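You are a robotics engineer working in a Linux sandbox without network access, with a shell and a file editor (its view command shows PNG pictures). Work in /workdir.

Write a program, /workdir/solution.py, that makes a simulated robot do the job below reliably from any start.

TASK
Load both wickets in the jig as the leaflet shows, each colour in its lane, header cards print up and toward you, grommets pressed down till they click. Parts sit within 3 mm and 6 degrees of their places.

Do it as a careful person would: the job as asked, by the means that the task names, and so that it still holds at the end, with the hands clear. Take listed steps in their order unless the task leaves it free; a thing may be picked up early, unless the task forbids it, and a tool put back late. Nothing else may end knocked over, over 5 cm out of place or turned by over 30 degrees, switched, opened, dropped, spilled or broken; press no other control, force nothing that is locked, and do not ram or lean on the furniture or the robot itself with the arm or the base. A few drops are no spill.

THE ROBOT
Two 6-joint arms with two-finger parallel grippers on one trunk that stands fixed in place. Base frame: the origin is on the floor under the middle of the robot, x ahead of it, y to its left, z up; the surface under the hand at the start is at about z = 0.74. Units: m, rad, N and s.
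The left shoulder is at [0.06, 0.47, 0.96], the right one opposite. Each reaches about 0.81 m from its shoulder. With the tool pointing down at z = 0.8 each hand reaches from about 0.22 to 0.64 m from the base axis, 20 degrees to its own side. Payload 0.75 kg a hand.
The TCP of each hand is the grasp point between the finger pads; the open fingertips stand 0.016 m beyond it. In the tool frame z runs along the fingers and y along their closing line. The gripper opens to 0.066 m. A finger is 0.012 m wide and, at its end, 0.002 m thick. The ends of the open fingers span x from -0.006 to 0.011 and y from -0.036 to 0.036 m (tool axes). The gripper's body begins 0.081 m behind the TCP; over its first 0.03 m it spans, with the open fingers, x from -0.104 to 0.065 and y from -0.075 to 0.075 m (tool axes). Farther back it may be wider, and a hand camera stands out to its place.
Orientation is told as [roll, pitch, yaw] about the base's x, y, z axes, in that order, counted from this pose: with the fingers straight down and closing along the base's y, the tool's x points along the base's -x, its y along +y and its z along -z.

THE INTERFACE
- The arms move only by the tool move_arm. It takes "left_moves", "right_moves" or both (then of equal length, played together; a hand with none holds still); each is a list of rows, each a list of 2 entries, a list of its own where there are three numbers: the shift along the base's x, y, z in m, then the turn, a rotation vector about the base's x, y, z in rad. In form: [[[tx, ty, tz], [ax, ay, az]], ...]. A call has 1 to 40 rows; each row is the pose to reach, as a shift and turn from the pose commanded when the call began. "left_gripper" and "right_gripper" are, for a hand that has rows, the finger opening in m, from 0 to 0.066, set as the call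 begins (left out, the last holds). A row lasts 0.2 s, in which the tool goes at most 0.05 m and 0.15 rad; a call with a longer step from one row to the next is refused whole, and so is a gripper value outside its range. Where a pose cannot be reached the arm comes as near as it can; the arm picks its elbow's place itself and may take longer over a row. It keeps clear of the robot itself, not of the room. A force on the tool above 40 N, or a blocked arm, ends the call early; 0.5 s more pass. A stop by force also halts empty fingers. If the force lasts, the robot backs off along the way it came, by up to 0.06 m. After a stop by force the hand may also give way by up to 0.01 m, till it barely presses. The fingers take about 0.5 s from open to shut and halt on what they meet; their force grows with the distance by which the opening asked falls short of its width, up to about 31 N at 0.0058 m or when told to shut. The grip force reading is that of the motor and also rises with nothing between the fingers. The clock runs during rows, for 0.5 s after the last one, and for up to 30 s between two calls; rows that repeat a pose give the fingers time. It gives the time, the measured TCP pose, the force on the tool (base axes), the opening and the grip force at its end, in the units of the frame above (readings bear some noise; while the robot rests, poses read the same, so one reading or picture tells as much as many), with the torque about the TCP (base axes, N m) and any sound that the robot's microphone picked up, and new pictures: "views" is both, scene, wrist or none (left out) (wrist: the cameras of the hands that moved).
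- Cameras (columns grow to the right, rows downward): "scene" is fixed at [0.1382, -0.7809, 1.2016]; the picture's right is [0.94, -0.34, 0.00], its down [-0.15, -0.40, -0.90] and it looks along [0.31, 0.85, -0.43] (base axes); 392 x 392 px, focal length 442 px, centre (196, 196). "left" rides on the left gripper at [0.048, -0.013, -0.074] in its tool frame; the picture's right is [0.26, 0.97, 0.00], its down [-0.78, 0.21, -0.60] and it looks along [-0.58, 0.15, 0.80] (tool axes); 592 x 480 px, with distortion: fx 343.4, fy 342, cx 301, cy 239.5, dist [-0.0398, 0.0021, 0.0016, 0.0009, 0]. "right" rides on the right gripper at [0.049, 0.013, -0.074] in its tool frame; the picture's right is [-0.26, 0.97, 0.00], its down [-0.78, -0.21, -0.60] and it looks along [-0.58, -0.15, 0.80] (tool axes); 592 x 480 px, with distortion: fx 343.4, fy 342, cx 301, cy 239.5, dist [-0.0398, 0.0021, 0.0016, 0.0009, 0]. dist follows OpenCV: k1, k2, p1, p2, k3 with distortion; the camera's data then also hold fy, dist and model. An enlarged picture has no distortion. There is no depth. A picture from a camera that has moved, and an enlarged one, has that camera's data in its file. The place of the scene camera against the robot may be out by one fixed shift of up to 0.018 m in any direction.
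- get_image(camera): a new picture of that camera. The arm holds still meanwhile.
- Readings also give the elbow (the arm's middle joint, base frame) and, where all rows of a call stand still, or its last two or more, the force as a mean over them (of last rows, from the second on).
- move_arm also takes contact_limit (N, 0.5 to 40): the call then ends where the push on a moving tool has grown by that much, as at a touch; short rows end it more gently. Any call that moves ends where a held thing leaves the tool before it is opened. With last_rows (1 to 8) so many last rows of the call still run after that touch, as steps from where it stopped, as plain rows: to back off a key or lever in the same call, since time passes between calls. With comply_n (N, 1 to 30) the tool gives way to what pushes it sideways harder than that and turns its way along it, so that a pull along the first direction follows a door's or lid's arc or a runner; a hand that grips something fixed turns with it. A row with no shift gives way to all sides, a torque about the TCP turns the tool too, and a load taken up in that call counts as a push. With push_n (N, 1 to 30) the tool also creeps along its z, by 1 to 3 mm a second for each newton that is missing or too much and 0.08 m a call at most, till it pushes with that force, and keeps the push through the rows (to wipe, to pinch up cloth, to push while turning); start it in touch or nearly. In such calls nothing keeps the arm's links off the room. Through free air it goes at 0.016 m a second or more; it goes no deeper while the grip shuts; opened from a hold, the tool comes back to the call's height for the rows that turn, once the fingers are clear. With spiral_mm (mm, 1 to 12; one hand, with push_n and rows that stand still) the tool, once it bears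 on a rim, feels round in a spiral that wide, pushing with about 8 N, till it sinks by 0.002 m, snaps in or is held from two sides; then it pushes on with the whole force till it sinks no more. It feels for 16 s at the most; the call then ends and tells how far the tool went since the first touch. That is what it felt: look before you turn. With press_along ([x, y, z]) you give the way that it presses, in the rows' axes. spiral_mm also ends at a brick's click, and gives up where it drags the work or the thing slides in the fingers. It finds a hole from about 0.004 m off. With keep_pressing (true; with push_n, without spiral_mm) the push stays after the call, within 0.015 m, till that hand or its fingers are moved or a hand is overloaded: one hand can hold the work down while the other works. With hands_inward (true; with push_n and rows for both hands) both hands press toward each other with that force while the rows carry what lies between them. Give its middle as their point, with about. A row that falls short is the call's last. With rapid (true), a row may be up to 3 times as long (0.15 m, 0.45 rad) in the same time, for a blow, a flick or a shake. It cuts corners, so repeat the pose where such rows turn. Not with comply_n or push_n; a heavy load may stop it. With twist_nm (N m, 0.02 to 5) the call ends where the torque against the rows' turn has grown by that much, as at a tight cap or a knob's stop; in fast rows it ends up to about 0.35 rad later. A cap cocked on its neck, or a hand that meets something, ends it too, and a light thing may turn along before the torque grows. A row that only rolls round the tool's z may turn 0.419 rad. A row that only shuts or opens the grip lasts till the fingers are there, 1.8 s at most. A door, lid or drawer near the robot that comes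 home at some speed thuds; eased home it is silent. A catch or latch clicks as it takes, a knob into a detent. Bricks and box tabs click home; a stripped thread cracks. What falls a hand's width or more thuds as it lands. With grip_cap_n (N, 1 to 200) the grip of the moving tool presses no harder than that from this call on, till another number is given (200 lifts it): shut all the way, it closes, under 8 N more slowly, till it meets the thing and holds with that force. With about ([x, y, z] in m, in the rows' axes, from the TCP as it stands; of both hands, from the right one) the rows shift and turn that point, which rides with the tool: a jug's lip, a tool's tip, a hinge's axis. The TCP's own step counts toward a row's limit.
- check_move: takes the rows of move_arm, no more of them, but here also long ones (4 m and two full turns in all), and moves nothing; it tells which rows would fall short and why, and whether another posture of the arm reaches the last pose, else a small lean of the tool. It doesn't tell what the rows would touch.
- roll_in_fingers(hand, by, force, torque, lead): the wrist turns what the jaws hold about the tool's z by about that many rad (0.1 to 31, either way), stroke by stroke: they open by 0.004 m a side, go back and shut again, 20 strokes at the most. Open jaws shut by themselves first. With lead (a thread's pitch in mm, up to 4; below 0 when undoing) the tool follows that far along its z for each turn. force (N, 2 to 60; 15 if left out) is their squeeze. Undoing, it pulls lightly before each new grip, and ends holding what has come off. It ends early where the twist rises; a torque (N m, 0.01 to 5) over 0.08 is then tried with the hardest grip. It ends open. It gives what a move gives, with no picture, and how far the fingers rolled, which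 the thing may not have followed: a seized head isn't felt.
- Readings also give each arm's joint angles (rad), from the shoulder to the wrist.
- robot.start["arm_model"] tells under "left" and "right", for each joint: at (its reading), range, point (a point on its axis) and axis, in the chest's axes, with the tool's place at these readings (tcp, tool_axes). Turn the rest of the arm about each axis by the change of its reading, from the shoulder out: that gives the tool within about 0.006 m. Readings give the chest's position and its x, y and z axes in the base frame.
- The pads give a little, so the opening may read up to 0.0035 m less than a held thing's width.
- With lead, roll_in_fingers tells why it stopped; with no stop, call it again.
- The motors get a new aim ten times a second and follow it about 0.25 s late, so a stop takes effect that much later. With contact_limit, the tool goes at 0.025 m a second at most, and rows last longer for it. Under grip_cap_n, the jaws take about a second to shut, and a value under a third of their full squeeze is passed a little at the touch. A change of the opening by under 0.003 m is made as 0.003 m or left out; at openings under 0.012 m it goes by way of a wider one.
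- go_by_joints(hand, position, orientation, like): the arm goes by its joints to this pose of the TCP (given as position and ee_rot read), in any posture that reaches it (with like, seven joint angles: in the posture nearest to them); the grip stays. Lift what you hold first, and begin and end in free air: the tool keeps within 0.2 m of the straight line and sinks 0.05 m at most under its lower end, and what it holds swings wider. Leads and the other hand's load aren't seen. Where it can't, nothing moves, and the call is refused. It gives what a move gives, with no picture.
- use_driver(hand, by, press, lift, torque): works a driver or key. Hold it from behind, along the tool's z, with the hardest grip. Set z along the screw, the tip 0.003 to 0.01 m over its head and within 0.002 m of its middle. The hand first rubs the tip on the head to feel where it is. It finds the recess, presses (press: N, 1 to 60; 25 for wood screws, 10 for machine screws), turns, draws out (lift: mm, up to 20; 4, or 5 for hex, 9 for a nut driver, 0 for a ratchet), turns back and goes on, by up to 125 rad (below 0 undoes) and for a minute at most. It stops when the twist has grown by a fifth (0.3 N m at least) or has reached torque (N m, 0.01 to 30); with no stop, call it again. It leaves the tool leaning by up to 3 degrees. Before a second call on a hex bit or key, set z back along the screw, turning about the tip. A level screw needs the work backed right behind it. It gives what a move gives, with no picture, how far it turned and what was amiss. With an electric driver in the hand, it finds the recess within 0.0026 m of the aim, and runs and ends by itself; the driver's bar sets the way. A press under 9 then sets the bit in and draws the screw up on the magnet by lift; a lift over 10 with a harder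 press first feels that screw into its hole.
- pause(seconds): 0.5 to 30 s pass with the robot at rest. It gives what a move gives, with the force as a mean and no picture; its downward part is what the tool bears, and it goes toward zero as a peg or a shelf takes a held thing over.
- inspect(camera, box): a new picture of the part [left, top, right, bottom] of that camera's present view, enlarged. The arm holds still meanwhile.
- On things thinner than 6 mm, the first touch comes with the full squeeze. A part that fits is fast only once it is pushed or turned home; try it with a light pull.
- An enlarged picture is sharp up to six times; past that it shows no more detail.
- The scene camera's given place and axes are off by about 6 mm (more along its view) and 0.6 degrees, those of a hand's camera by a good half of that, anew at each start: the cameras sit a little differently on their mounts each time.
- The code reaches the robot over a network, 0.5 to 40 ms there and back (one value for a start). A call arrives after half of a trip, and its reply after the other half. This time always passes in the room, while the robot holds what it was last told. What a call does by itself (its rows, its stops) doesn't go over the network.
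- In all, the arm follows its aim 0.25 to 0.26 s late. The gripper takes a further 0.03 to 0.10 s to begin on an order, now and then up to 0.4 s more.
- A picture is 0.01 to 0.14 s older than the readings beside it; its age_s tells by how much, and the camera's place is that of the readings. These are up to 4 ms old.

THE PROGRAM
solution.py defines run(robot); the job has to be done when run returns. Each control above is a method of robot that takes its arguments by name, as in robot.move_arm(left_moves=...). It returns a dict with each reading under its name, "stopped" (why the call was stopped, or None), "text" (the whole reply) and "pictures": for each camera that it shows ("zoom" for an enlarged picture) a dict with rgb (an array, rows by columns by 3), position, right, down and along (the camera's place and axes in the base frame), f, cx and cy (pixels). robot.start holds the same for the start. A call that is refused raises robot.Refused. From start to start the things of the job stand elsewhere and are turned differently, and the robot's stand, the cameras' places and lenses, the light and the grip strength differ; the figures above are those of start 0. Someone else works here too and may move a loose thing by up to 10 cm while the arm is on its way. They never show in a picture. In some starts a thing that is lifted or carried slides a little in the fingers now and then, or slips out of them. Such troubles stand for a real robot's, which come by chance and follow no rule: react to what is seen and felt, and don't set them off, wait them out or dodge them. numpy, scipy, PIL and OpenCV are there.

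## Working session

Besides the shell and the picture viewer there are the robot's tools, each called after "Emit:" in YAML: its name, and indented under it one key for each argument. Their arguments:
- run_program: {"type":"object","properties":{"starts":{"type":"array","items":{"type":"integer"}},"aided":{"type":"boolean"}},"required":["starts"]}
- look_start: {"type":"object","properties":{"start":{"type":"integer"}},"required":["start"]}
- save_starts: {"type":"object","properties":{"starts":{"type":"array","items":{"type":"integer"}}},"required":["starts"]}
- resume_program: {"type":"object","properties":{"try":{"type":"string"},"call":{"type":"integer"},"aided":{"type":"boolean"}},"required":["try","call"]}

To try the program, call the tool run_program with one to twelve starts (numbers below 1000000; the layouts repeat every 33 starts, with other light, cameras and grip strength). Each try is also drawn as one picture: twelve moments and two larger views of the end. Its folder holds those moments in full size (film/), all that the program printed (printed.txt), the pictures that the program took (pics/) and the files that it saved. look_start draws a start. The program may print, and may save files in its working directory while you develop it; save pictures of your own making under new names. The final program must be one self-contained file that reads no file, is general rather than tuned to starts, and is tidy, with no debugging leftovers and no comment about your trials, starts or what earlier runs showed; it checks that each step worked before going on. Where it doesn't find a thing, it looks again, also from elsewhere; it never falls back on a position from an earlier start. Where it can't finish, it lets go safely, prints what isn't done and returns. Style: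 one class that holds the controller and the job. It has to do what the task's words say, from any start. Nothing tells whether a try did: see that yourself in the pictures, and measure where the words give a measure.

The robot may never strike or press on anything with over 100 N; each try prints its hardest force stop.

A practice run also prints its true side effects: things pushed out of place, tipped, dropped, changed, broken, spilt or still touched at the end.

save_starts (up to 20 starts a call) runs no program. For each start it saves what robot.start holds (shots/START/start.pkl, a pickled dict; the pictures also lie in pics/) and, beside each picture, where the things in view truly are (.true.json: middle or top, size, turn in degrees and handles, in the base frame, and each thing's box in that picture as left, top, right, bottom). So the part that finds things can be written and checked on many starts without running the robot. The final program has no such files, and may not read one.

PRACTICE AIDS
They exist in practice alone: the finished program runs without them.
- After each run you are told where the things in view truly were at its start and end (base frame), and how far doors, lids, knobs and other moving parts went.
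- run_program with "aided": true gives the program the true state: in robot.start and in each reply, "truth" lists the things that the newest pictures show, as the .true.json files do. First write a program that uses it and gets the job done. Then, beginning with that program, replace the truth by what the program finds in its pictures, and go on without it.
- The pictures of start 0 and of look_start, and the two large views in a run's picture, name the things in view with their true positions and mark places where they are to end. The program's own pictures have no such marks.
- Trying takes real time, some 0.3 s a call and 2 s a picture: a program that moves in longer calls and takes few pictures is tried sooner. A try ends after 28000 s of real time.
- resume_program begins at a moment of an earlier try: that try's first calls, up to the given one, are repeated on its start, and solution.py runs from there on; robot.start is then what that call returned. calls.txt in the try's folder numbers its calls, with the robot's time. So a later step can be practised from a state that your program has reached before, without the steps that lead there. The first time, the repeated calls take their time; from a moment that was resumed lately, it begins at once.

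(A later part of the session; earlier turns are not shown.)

Emit:
run_program:
  starts: [1,8,12,15,18,19,22,24,25,26]
  aided: true

```text
start 1: the program ran to its end; ended at 1497 s after 840 calls; force stops 0; side effects: none; picture: runs/066_start1/film.png
truly, at the start (base frame, m): wire wicket middle [0.534, 0.247, 0.786], turned -72.0 degrees; backing card middle [0.369, 0.451, 0.756], turned -94.0 degrees; blue bag wad middle [0.372, 0.236, 0.747], turned -87.0 degrees; blue bag wad middle [0.337, 0.36, 0.747], turned -86.0 degrees; header card middle [0.521, 0.44, 0.756], turned -94.0 degrees; wire wicket middle [0.553, -0.055, 0.786], turned -70.0 degrees; backing card middle [0.318, -0.259, 0.756], turned -117.0 degrees; pink bag wad middle [0.309, -0.048, 0.747], turned -91.0 degrees; pink bag wad middle [0.298, -0.13, 0.747], turned -90.0 degrees; header card middle [0.453, -0.328, 0.756], turned -117.0 degrees; rubber grommet middle [0.599, 0.387, 0.746], turned -29.0 degrees; rubber grommet middle [0.347, 0.516, 0.746], turned -39.0 degrees; rubber grommet middle [0.496, -0.045, 0.746], turned -155.0 degrees; wire holder middle [0.534, 0.247, 0.753], turned -72.0 degrees; card rest middle [0.36, -0.28, 0.747], turned -117.0 degrees; wire holder middle [0.553, -0.055, 0.753], turned -70.0 degrees
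truly, at the end (base frame, m): wire wicket middle [0.481, 0.153, 0.787], turned -89.0 degrees; backing card middle [0.403, 0.152, 0.768], turned -89.0 degrees; blue bag wad middle [0.404, 0.153, 0.791], turned -89.0 degrees; blue bag wad middle [0.404, 0.151, 0.777], turned -89.0 degrees; header card middle [0.476, 0.153, 0.8], turned -89.0 degrees; wire wicket middle [0.48, 0.048, 0.786], turned -90.0 degrees; backing card middle [0.403, 0.048, 0.768], turned -90.0 degrees; pink bag wad middle [0.402, 0.048, 0.777], turned -90.0 degrees; pink bag wad middle [0.402, 0.046, 0.791], turned -88.0 degrees; header card middle [0.475, 0.047, 0.8], turned -90.0 degrees; rubber grommet middle [0.496, -0.045, 0.746], turned -155.0 degrees; wire holder middle [0.554, -0.055, 0.753], turned -70.0 degrees; leaflet middle [0.722, 0.063, 0.873], turned -92.0 degrees; wire holder middle [0.532, 0.249, 0.753], turned -72.0 degrees; card rest middle [0.36, -0.28, 0.747], turned -117.0 degrees
real 1343 s ['Trouble: dropped', 'Trouble: dropped', 'Trouble: dropped', 'Trouble: dropped', 'Trouble: dropped', 'Trouble: dropped', 'Trouble: dropped', 'Trouble: dropped']

start 8: the program ran to its end; ended at 1491 s after 805 calls; force stops 0; side effects: none; picture: runs/066_start8/film.png
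truly, at the start (base frame, m): wire wicket middle [0.553, 0.186, 0.786], turned -84.0 degrees; backing card middle [0.388, 0.317, 0.756], turned -72.0 degrees; blue bag wad middle [0.379, 0.18, 0.747], turned -86.0 degrees; blue bag wad middle [0.415, 0.472, 0.747], turned 100.0 degrees; header card middle [0.533, 0.363, 0.756], turned -72.0 degrees; wire wicket middle [0.574, -0.158, 0.786], turned -103.0 degrees; backing card middle [0.366, -0.371, 0.756], turned -106.0 degrees; pink bag wad middle [0.36, -0.142, 0.747], turned -101.0 degrees; pink bag wad middle [0.476, -0.265, 0.747], turned -89.0 degrees; header card middle [0.512, -0.413, 0.756], turned -106.0 degrees; rubber grommet middle [0.609, -0.049, 0.746], turned 122.0 degrees; rubber grommet middle [0.672, 0.282, 0.746], turned -149.0 degrees; rubber grommet middle [0.598, -0.289, 0.746], turned 127.0 degrees; rubber grommet middle [0.627, 0.049, 0.746], turned 112.0 degrees; wire holder middle [0.553, 0.186, 0.753], turned -84.0 degrees; card rest middle [0.412, -0.384, 0.747], turned -106.0 degrees
truly, at the end (base frame, m): wire wicket middle [0.53, 0.052, 0.786], turned -90.0 degrees; backing card middle [0.453, 0.051, 0.768], turned -90.0 degrees; blue bag wad middle [0.454, 0.053, 0.777], turned -90.0 degrees; blue bag wad middle [0.453, 0.053, 0.791], turned -90.0 degrees; header card middle [0.525, 0.051, 0.8], turned -92.0 degrees; wire wicket middle [0.53, -0.052, 0.786], turned -90.0 degrees; backing card middle [0.454, -0.05, 0.768], turned -91.0 degrees; pink bag wad middle [0.452, -0.053, 0.791], turned -89.0 degrees; pink bag wad middle [0.453, -0.052, 0.777], turned -91.0 degrees; header card middle [0.524, -0.053, 0.8], turned -93.0 degrees; rubber grommet middle [0.501, -0.152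, 0.746], turned 75.0 degrees; rubber grommet middle [0.672, 0.282, 0.746], turned -149.0 degrees; rubber grommet middle [0.511, 0.274, 0.746], turned 177.0 degrees; wire holder middle [0.575, -0.158, 0.753], turned -103.0 degrees; wire holder middle [0.551, 0.187, 0.753], turned -84.0 degrees; leaflet middle [0.793, 0.022, 0.873], turned -88.0 degrees
real 1347 s ['Trouble: dropped', 'Trouble: dropped', 'Trouble: dropped', 'Trouble: dropped', 'Trouble: dropped', 'Trouble: the left arm was stopped: stopped in row 10 (left hand): the ', 'Trouble: the left arm was stopped: stopped in row 1 (left hand): the h', 'Trouble: dropped']

start 12: the program ran to its end; ended at 609 s after 355 calls; force stops 0; side effects: none; picture: runs/066_start12/film.png
truly, at the start (base frame, m): wire wicket middle [0.568, 0.196, 0.786], turned -123.0 degrees; backing card middle [0.463, 0.36, 0.756], turned -86.0 degrees; blue bag wad middle [0.378, 0.155, 0.747], turned -106.0 degrees; blue bag wad middle [0.422, 0.255, 0.747], turned -89.0 degrees; header card middle [0.615, 0.372, 0.756], turned -86.0 degrees; wire wicket middle [0.614, -0.189, 0.786], turned -92.0 degrees; backing card middle [0.398, -0.345, 0.756], turned -90.0 degrees; pink bag wad middle [0.402, -0.151, 0.747], turned -106.0 degrees; pink bag wad middle [0.418, -0.264, 0.747], turned -92.0 degrees; header card middle [0.55, -0.345, 0.756], turned -90.0 degrees; rubber grommet middle [0.46, 0.434, 0.746], turned 30.0 degrees; rubber grommet middle [0.544, -0.42, 0.746], turned -136.0 degrees; rubber grommet middle [0.599, -0.12, 0.746], turned -176.0 degrees; card rest middle [0.445, -0.345, 0.747], turned -90.0 degrees; wire holder middle [0.568, 0.196, 0.753], turned -123.0 degrees; wire holder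 middle [0.614, -0.189, 0.753], turned -92.0 degrees
truly, at the end (base frame, m): wire wicket middle [0.646, 0.047, 0.742], turned -86.0 degrees; backing card middle [0.463, 0.36, 0.756], turned -86.0 degrees; blue bag wad middle [0.378, 0.155, 0.747], turned -106.0 degrees; blue bag wad middle [0.422, 0.255, 0.747], turned -89.0 degrees; header card middle [0.615, 0.372, 0.756], turned -86.0 degrees; backing card middle [0.398, -0.345, 0.756], turned -90.0 degrees; pink bag wad middle [0.402, -0.151, 0.747], turned -106.0 degrees; pink bag wad middle [0.418, -0.264, 0.747], turned -92.0 degrees; header card middle [0.55, -0.345, 0.756], turned -90.0 degrees; rubber grommet middle [0.544, -0.42, 0.746], turned -136.0 degrees; rubber grommet middle [0.599, -0.12, 0.746], turned -176.0 degrees; leaflet middle [0.78, -0.076, 0.873], turned -95.0 degrees; wire holder middle [0.614, -0.189, 0.753], turned -92.0 degrees; card rest middle [0.51, 0.364, 0.747], turned -86.0 degrees; card rest middle [0.445, -0.345, 0.747], turned -90.0 degrees
real 574 s ['Trouble: the left arm was stopped: stopped in row 1 (left hand): the h', "Trouble: the wicket isn't where it was", "Trouble: the wicket can't be reached"]

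start 15: the program ran to its end; ended at 2074 s after 1264 calls; force stops 0; side effects: none; picture: runs/066_start15/film.png
truly, at the start (base frame, m): wire wicket middle [0.54, 0.186, 0.786], turned -61.0 degrees; backing card middle [0.344, 0.397, 0.756], turned -99.0 degrees; blue bag wad middle [0.344, 0.152, 0.747], turned -106.0 degrees; blue bag wad middle [0.351, 0.263, 0.747], turned -84.0 degrees; header card middle [0.494, 0.373, 0.756], turned -99.0 degrees; wire wicket middle [0.507, -0.226, 0.786], turned -78.0 degrees; backing card middle [0.48, -0.351, 0.756], turned -97.0 degrees; pink bag wad middle [0.313, -0.164, 0.747], turned -96.0 degrees; pink bag wad middle [0.365, -0.261, 0.747], turned -88.0 degrees; header card middle [0.631, -0.369, 0.756], turned -97.0 degrees; rubber grommet middle [0.547, 0.114, 0.746], turned -31.0 degrees; rubber grommet middle [0.703, 0.316, 0.746], turned 68.0 degrees; rubber grommet middle [0.621, -0.096, 0.746], turned -30.0 degrees; rubber grommet middle [0.576, -0.18, 0.746], turned -38.0 degrees; wire holder middle [0.507, -0.226, 0.753], turned -78.0 degrees; wire holder middle [0.54, 0.186, 0.753], turned -61.0 degrees
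truly, at the end (base frame, m): wire wicket middle [0.48, 0.052, 0.786], turned -90.0 degrees; backing card middle [0.402, 0.053, 0.768], turned -90.0 degrees; blue bag wad middle [0.403, 0.052, 0.777], turned -90.0 degrees; blue bag wad middle [0.403, 0.053, 0.791], turned -90.0 degrees; header card middle [0.475, 0.052, 0.8], turned -90.0 degrees; wire wicket middle [0.479, -0.052, 0.786], turned 90.0 degrees; backing card middle [0.403, -0.047, 0.768], turned -93.0 degrees; pink bag wad middle [0.402, -0.053, 0.777], turned -90.0 degrees; pink bag wad middle [0.401, -0.053, 0.791], turned -90.0 degrees; header card middle [0.475, -0.052, 0.8], turned -90.0 degrees; rubber grommet middle [0.547, 0.114, 0.746], turned -31.0 degrees; rubber grommet middle [0.703, 0.316, 0.746], turned 68.0 degrees; rubber grommet middle [0.621, -0.096, 0.746], turned -30.0 degrees; rubber grommet middle [0.576, -0.18, 0.746], turned -38.0 degrees; wire holder middle [0.506, -0.228, 0.753], turned -78.0 degrees; wire holder middle [0.538, 0.186, 0.753], turned -61.0 degrees
real 1551 s ['Trouble: the right arm was stopped: stopped in row 2 (right hand): the', 'Trouble: the left arm was stopped: stopped in row 5 (left hand): the h', "Trouble: the wicket isn't where it was", 'Trouble: dropped', 'Trouble: dropped', 'Trouble: dropped', 'Trouble: dropped', 'Trouble: dropped']

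start 18: the program ran to its end; ended at 1461 s after 821 calls; force stops 3, the hardest at 40 N; side effects: none; picture: runs/066_start18/film.png
truly, at the start (base frame, m): wire wicket middle [0.589, 0.222, 0.786], turned -108.0 degrees; backing card middle [0.364, 0.446, 0.756], turned -91.0 degrees; blue bag wad middle [0.296, 0.274, 0.747], turned -92.0 degrees; blue bag wad middle [0.44, 0.352, 0.747], turned 89.0 degrees; header card middle [0.516, 0.445, 0.756], turned -91.0 degrees; wire wicket middle [0.552, -0.109, 0.786], turned -104.0 degrees; backing card middle [0.472, -0.27, 0.756], turned -85.0 degrees; pink bag wad middle [0.372, -0.063, 0.747], turned 101.0 degrees; pink bag wad middle [0.337, -0.169, 0.747], turned -87.0 degrees; header card middle [0.623, -0.256, 0.756], turned -85.0 degrees; rubber grommet middle [0.378, 0.506, 0.746], turned -157.0 degrees; rubber grommet middle [0.3, 0.549, 0.746], turned 88.0 degrees; rubber grommet middle [0.498, -0.197, 0.746], turned -26.0 degrees; wire holder middle [0.552, -0.109, 0.753], turned -104.0 degrees; card rest middle [0.518, -0.266, 0.747], turned -85.0 degrees
truly, at the end (base frame, m): wire wicket middle [0.48, 0.153, 0.786], turned -91.0 degrees; backing card middle [0.403, 0.159, 0.768], turned -94.0 degrees; blue bag wad middle [0.403, 0.152, 0.791], turned -90.0 degrees; blue bag wad middle [0.404, 0.159, 0.777], turned -94.0 degrees; header card middle [0.476, 0.153, 0.8], turned -92.0 degrees; wire wicket middle [0.48, 0.048, 0.786], turned -90.0 degrees; backing card middle [0.403, 0.047, 0.768], turned -89.0 degrees; pink bag wad middle [0.403, 0.049, 0.791], turned -90.0 degrees; pink bag wad middle [0.402, 0.047, 0.777], turned -89.0 degrees; header card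 middle [0.475, 0.049, 0.8], turned -90.0 degrees; wire holder middle [0.552, -0.111, 0.753], turned -103.0 degrees; wire holder middle [0.586, 0.223, 0.753], turned -108.0 degrees; leaflet middle [0.752, 0.024, 0.873], turned -92.0 degrees; card rest middle [0.518, -0.266, 0.747], turned -85.0 degrees; card rest middle [0.411, 0.446, 0.747], turned -91.0 degrees
real 1332 s ['Trouble: dropped', 'Trouble: dropped', 'Trouble: dropped', "Trouble: the blue isn't where it was", 'Trouble: the left arm was stopped: stopped in row 9 (left hand): the a', 'Trouble: the left arm was stopped: stopped in row 5 (left hand): the f', 'Trouble: the left arm was stopped: stopped in row 4 (left hand): the f', 'Trouble: the left arm was stopped: stopped in row 5 (left hand): the f']

start 19: the program ran to its end; ended at 1308 s after 723 calls; force stops 0; side effects: none; picture: runs/066_start19/film.png
truly, at the start (base frame, m): wire wicket middle [0.484, 0.152, 0.786], turned -110.0 degrees; backing card middle [0.314, 0.282, 0.756], turned -89.0 degrees; blue bag wad middle [0.337, 0.12, 0.747], turned 95.0 degrees; blue bag wad middle [0.338, 0.204, 0.747], turned -91.0 degrees; header card middle [0.466, 0.285, 0.756], turned -89.0 degrees; wire wicket middle [0.548, -0.256, 0.786], turned -93.0 degrees; backing card middle [0.409, -0.386, 0.756], turned -93.0 degrees; pink bag wad middle [0.36, -0.184, 0.747], turned -88.0 degrees; pink bag wad middle [0.32, -0.289, 0.747], turned -97.0 degrees; header card middle [0.56, -0.393, 0.756], turned -93.0 degrees; rubber grommet middle [0.323, 0.347, 0.746], turned -85.0 degrees; rubber grommet middle [0.519, 0.304, 0.746], turned -109.0 degrees; rubber grommet middle [0.426, -0.464, 0.746], turned 112.0 degrees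; rubber grommet middle [0.593, -0.015, 0.746], turned 171.0 degrees; wire holder middle [0.484, 0.152, 0.753], turned -110.0 degrees; card rest middle [0.361, 0.283, 0.747], turned -89.0 degrees
truly, at the end (base frame, m): wire wicket middle [0.48, 0.002, 0.786], turned -90.0 degrees; backing card middle [0.403, 0.003, 0.768], turned -91.0 degrees; blue bag wad middle [0.403, 0.002, 0.791], turned -90.0 degrees; blue bag wad middle [0.402, 0.002, 0.777], turned -90.0 degrees; header card middle [0.475, 0.002, 0.8], turned -90.0 degrees; wire wicket middle [0.481, -0.101, 0.786], turned -90.0 degrees; backing card middle [0.403, -0.102, 0.768], turned -91.0 degrees; pink bag wad middle [0.403, -0.101, 0.791], turned -90.0 degrees; pink bag wad middle [0.403, -0.102, 0.777], turned -90.0 degrees; header card middle [0.469, -0.101, 0.816], turned -90.0 degrees; rubber grommet middle [0.323, 0.347, 0.746], turned -85.0 degrees; rubber grommet middle [0.519, 0.304, 0.746], turned -109.0 degrees; rubber grommet middle [0.593, -0.015, 0.746], turned 171.0 degrees; wire holder middle [0.547, -0.257, 0.753], turned -93.0 degrees; card rest middle [0.455, -0.388, 0.747], turned -93.0 degrees; wire holder middle [0.483, 0.153, 0.753], turned -110.0 degrees
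real 1164 s ['Trouble: dropped', 'Trouble: dropped', 'Trouble: dropped', 'Trouble: dropped', 'Trouble: dropped', 'Trouble: dropped', 'Trouble: dropped', 'Trouble: dropped']

start 22: the program ran to its end; ended at 1658 s after 931 calls; force stops 0; side effects: none; picture: runs/066_start22/film.png
truly, at the start (base frame, m): wire wicket middle [0.572, 0.256, 0.786], turned -78.0 degrees; backing card middle [0.396, 0.458, 0.756], turned -92.0 degrees; blue bag wad middle [0.408, 0.236, 0.747], turned -94.0 degrees; blue bag wad middle [0.385, 0.35, 0.747], turned 75.0 degrees; header card middle [0.548, 0.453, 0.756], turned -92.0 degrees; wire wicket middle [0.623, -0.086, 0.786], turned -66.0 degrees; backing card middle [0.398, -0.245, 0.756], turned -90.0 degrees; pink bag wad middle [0.4, -0.058, 0.747], turned -82.0 degrees; pink bag wad middle [0.431, -0.161, 0.747], turned -86.0 degrees; header card middle [0.55, -0.245, 0.756], turned -90.0 degrees; rubber grommet middle [0.538, 0.323, 0.746], turned -91.0 degrees; rubber grommet middle [0.463, 0.516, 0.746], turned 27.0 degrees; rubber grommet middle [0.642, -0.328, 0.746], turned 176.0 degrees; card rest middle [0.445, -0.245, 0.747], turned -90.0 degrees; wire holder middle [0.572, 0.256, 0.753], turned -78.0 degrees; card rest middle [0.443, 0.456, 0.747], turned -92.0 degrees
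truly, at the end (base frame, m): wire wicket middle [0.53, 0.152, 0.786], turned -90.0 degrees; backing card middle [0.454, 0.152, 0.768], turned -90.0 degrees; blue bag wad middle [0.453, 0.152, 0.791], turned -90.0 degrees; blue bag wad middle [0.453, 0.151, 0.777], turned -90.0 degrees; header card middle [0.526, 0.153, 0.8], turned -90.0 degrees; wire wicket middle [0.53, 0.048, 0.786], turned -90.0 degrees; backing card middle [0.453, 0.048, 0.768], turned -90.0 degrees; pink bag wad middle [0.453, 0.047, 0.777], turned -90.0 degrees; pink bag wad middle [0.452, 0.047, 0.791], turned -90.0 degrees; header card middle [0.523, 0.048, 0.8], turned -90.0 degrees; rubber grommet middle [0.594, -0.024, 0.746], turned -20.0 degrees; wire holder middle [0.57, 0.256, 0.753], turned -78.0 degrees; wire holder middle [0.623, -0.086, 0.753], turned -67.0 degrees; leaflet middle [0.765, 0.181, 0.873], turned -89.0 degrees; card rest middle [0.445, -0.245, 0.747], turned -90.0 degrees; card rest middle [0.443, 0.456, 0.747], turned -92.0 degrees
real 1476 s ['Trouble: the left arm was stopped: stopped in row 7 (left hand): the h', 'Trouble: dropped', 'Trouble: dropped', 'Trouble: dropped', "Trouble: the pink isn't where it was", 'Trouble: dropped', 'Trouble: dropped', 'Trouble: dropped']

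start 24: the program ran to its end; ended at 1306 s after 708 calls; force stops 0; side effects: none; picture: runs/066_start24/film.png
truly, at the start (base frame, m): wire wicket middle [0.538, 0.314, 0.786], turned -117.0 degrees; backing card middle [0.313, 0.467, 0.756], turned -85.0 degrees; blue bag wad middle [0.339, 0.274, 0.747], turned -86.0 degrees; blue bag wad middle [0.346, 0.364, 0.747], turned -84.0 degrees; header card middle [0.465, 0.48, 0.756], turned -85.0 degrees; wire wicket middle [0.448, -0.053, 0.786], turned -92.0 degrees; backing card middle [0.379, -0.28, 0.756], turned -87.0 degrees; pink bag wad middle [0.297, -0.045, 0.747], turned -91.0 degrees; pink bag wad middle [0.347, -0.144, 0.747], turned -88.0 degrees; header card middle [0.53, -0.272, 0.756], turned -87.0 degrees; rubber grommet middle [0.553, 0.12, 0.746], turned 146.0 degrees; rubber grommet middle [0.578, -0.209, 0.746], turned 174.0 degrees; rubber grommet middle [0.47, -0.123, 0.746], turned -151.0 degrees; wire holder middle [0.448, -0.053, 0.753], turned -92.0 degrees; card rest middle [0.425, -0.278, 0.747], turned -87.0 degrees; wire holder middle [0.538, 0.314, 0.753], turned -117.0 degrees
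truly, at the end (base frame, m): wire wicket middle [0.479, 0.152, 0.786], turned -90.0 degrees; backing card middle [0.404, 0.152, 0.768], turned -90.0 degrees; blue bag wad middle [0.402, 0.153, 0.777], turned -90.0 degrees; blue bag wad middle [0.402, 0.153, 0.791], turned -91.0 degrees; header card middle [0.474, 0.151, 0.8], turned -88.0 degrees; wire wicket middle [0.48, 0.048, 0.786], turned -90.0 degrees; backing card middle [0.404, 0.047, 0.768], turned -90.0 degrees; pink bag wad middle [0.403, 0.048, 0.777], turned -90.0 degrees; pink bag wad middle [0.403, 0.047, 0.791], turned -91.0 degrees; header card middle [0.475, 0.048, 0.8], turned -91.0 degrees; rubber grommet middle [0.553, 0.12, 0.746], turned 146.0 degrees; wire holder middle [0.448, -0.051, 0.753], turned -93.0 degrees; leaflet middle [0.698, 0.106, 0.873], turned -91.0 degrees; wire holder middle [0.536, 0.315, 0.753], turned -117.0 degrees; card rest middle [0.425, -0.278, 0.747], turned -87.0 degrees
real 1239 s ['Trouble: the left arm was stopped: stopped in row 15 (left hand): the ', 'Trouble: dropped', 'Trouble: dropped', 'Trouble: dropped', 'Trouble: dropped', 'Trouble: dropped', "Trouble: the pink isn't where it was", 'Trouble: dropped']

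start 25: the program ran to its end; ended at 1654 s after 948 calls; force stops 3, the hardest at 58 N; side effects: none; picture: runs/066_start25/film.png
truly, at the start (base frame, m): backing card middle [0.37, 0.336, 0.756], turned -83.0 degrees; blue bag wad middle [0.305, 0.088, 0.747], turned -95.0 degrees; blue bag wad middle [0.381, 0.187, 0.747], turned -100.0 degrees; header card middle [0.521, 0.355, 0.756], turned -83.0 degrees; wire wicket middle [0.491, -0.282, 0.786], turned -59.0 degrees; backing card middle [0.298, -0.411, 0.756], turned -93.0 degrees; pink bag wad middle [0.334, -0.218, 0.747], turned -85.0 degrees; pink bag wad middle [0.45, -0.506, 0.747], turned 89.0 degrees; header card middle [0.45, -0.419, 0.756], turned -93.0 degrees; rubber grommet middle [0.498, 0.107, 0.746], turned -55.0 degrees; rubber grommet middle [0.549, -0.024, 0.746], turned 59.0 degrees; rubber grommet middle [0.521, -0.413, 0.746], turned -92.0 degrees; wire holder middle [0.528, 0.173, 0.753], turned -77.0 degrees; card rest middle [0.345, -0.413, 0.747], turned -93.0 degrees; leaflet middle [0.681, 0.003, 0.873], turned -92.0 degrees; wire holder middle [0.491, -0.282, 0.753], turned -59.0 degrees
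truly, at the end (base frame, m): wire wicket middle [0.48, 0.002, 0.786], turned -89.0 degrees; backing card middle [0.402, 0.003, 0.768], turned -90.0 degrees; blue bag wad middle [0.402, 0.003, 0.791], turned -89.0 degrees; blue bag wad middle [0.403, 0.0, 0.777], turned -87.0 degrees; header card middle [0.474, 0.002, 0.8], turned -90.0 degrees; wire wicket middle [0.48, -0.102, 0.786], turned -90.0 degrees; backing card middle [0.403, -0.101, 0.768], turned -91.0 degrees; pink bag wad middle [0.402, -0.103, 0.777], turned -90.0 degrees; pink bag wad middle [0.403, -0.103, 0.791], turned -90.0 degrees; header card middle [0.475, -0.102, 0.8], turned -90.0 degrees; rubber grommet middle [0.498, 0.107, 0.746], turned -55.0 degrees; rubber grommet middle [0.475, -0.197, 0.746], turned 57.0 degrees; rubber grommet middle [0.533, -0.193, 0.746], turned -111.0 degrees; wire holder middle [0.488, -0.284, 0.753], turned -59.0 degrees; leaflet middle [0.681, 0.003, 0.873], turned -92.0 degrees; card rest middle [0.345, -0.413, 0.747], turned -93.0 degrees
real 1407 s ['Trouble: dropped', 'Trouble: dropped', 'Trouble: dropped', "Trouble: the blue doesn't show in its place", 'Trouble: the right arm was stopped: stopped in row 8 (right hand): the', 'Trouble: the right arm was stopped: stopped in row 4 (right hand): the', 'Trouble: the right arm was stopped: stopped in row 4 (right hand): the', 'Trouble: dropped']

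start 26: the program ran to its end; ended at 1462 s after 793 calls; force stops 0; side effects: none; picture: runs/066_start26/film.png
truly, at the start (base frame, m): wire wicket middle [0.518, 0.191, 0.786], turned -109.0 degrees; backing card middle [0.438, 0.399, 0.756], turned -87.0 degrees; blue bag wad middle [0.375, 0.213, 0.747], turned 79.0 degrees; blue bag wad middle [0.368, 0.313, 0.747], turned -91.0 degrees; header card middle [0.59, 0.408, 0.756], turned -87.0 degrees; wire wicket middle [0.528, -0.143, 0.786], turned -99.0 degrees; backing card middle [0.312, -0.332, 0.756], turned -103.0 degrees; pink bag wad middle [0.307, -0.092, 0.747], turned -93.0 degrees; pink bag wad middle [0.376, -0.172, 0.747], turned -90.0 degrees; header card middle [0.46, -0.367, 0.756], turned -103.0 degrees; rubber grommet middle [0.548, 0.334, 0.746], turned 33.0 degrees; rubber grommet middle [0.321, 0.471, 0.746], turned -125.0 degrees; rubber grommet middle [0.247, 0.116, 0.746], turned -120.0 degrees; rubber grommet middle [0.59, -0.169, 0.746], turned -42.0 degrees; wire holder middle [0.528, -0.143, 0.753], turned -99.0 degrees; card rest middle [0.358, -0.342, 0.747], turned -103.0 degrees
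truly, at the end (base frame, m): wire wicket middle [0.48, 0.102, 0.786], turned -90.0 degrees; backing card middle [0.403, 0.102, 0.768], turned -90.0 degrees; blue bag wad middle [0.403, 0.101, 0.791], turned -89.0 degrees; blue bag wad middle [0.402, 0.103, 0.777], turned -90.0 degrees; header card middle [0.474, 0.102, 0.8], turned -90.0 degrees; wire wicket middle [0.48, -0.002, 0.786], turned -90.0 degrees; backing card middle [0.404, -0.003, 0.768], turned -89.0 degrees; pink bag wad middle [0.404, -0.001, 0.791], turned -90.0 degrees; pink bag wad middle [0.403, -0.003, 0.777], turned -89.0 degrees; header card middle [0.475, -0.002, 0.8], turned -90.0 degrees; rubber grommet middle [0.59, -0.169, 0.746], turned -42.0 degrees; wire holder middle [0.516, 0.192, 0.753], turned -109.0 degrees; wire holder middle [0.526, -0.146, 0.753], turned -100.0 degrees; leaflet middle [0.7, 0.118, 0.873], turned -96.0 degrees; card rest middle [0.358, -0.343, 0.747], turned -103.0 degrees; card rest middle [0.485, 0.401, 0.747], turned -87.0 degrees
real 1367 s ['Trouble: dropped', 'Trouble: the right arm was stopped: stopped in row 24 (right hand): th', 'Trouble: dropped', 'Trouble: dropped', 'Trouble: dropped', 'Trouble: dropped', 'Trouble: dropped', 'Trouble: dropped']
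```

```bash
cd /workdir; ls; ls dev | head -100; wc -l dev/core.py; ls runs | tail -30
```

```text
__pycache__
dev
pics
runs
shots
solution.py
start0
a1.py
a10.py
a11.py
a12.py
a13.py
a14.py
a2.py
a3.py
a4.py
a5.py
a6.py
a7.py
a8.py
a9.py
b1.py
b2.py
b3.py
ba.py
build.py
calls.py
ckpt.py
collect.py
core.py
core_before_tidy.py
core_v1.py
core_v2.py
core_v3.py
crop.py
dry.py
dry2.py
e1.py
e10.py
e11.py
e12.py
e13.py
e14.py
e2.py
e3.py
e4.py
e5.py
e6.py
e7.py
e8.py
e9.py
ed.py
ends.py
exp_head.py
final_v1.py
final_v2.py
final_v3.py
fit005.pkl
fit_007_start14_left.pkl
fit_007_start14_right.pkl
fit_007_start2_left.pkl
fit_007_start2_right.pkl
fit_007_start6_left.pkl
fit_007_start6_right.pkl
fit_007_start9_left.pkl
fit_007_start9_right.pkl
gmap.py
gstat.py
gstat2.py
gstat3.py
harness.py
jigs.json
judge.py
kin.py
leaf.png
lseq.py
m_left.png
m_right.png
m_scene.png
mont.py
moved.py
replay.py
seq.py
sf.py
state_026_start0_527.txt
state_031_start1_528.txt
state_034_start2_686.txt
state_036_start23_74.txt
state_036_start25_554.txt
state_036_start32_265.txt
state_045_start104_151.txt
state_047_start38_121.txt
state_047_start45_100.txt
state_050_start49_796.txt
state_050_start49_836.txt
state_050_start60_119.txt
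state_050_start60_896.txt
state_050_start60_915.txt
state_050_start64_1015.txt
state_060_start134_216.txt
stats.py
t.png
t1.py
t10.py
t11.py
t12.py
t13.py
1967 dev/core.py
063_start228
064_start330
064_start331
064_start333
064_start334
064_start335
064_start336
064_start337
064_start338
064_start340
064_start342
064_start344
065_start1
065_start12
065_start15
065_start17
065_start2
065_start3
065_start5
065_start8
066_start1
066_start12
066_start15
066_start18
066_start19
066_start22
066_start24
066_start25
066_start26
066_start8
```

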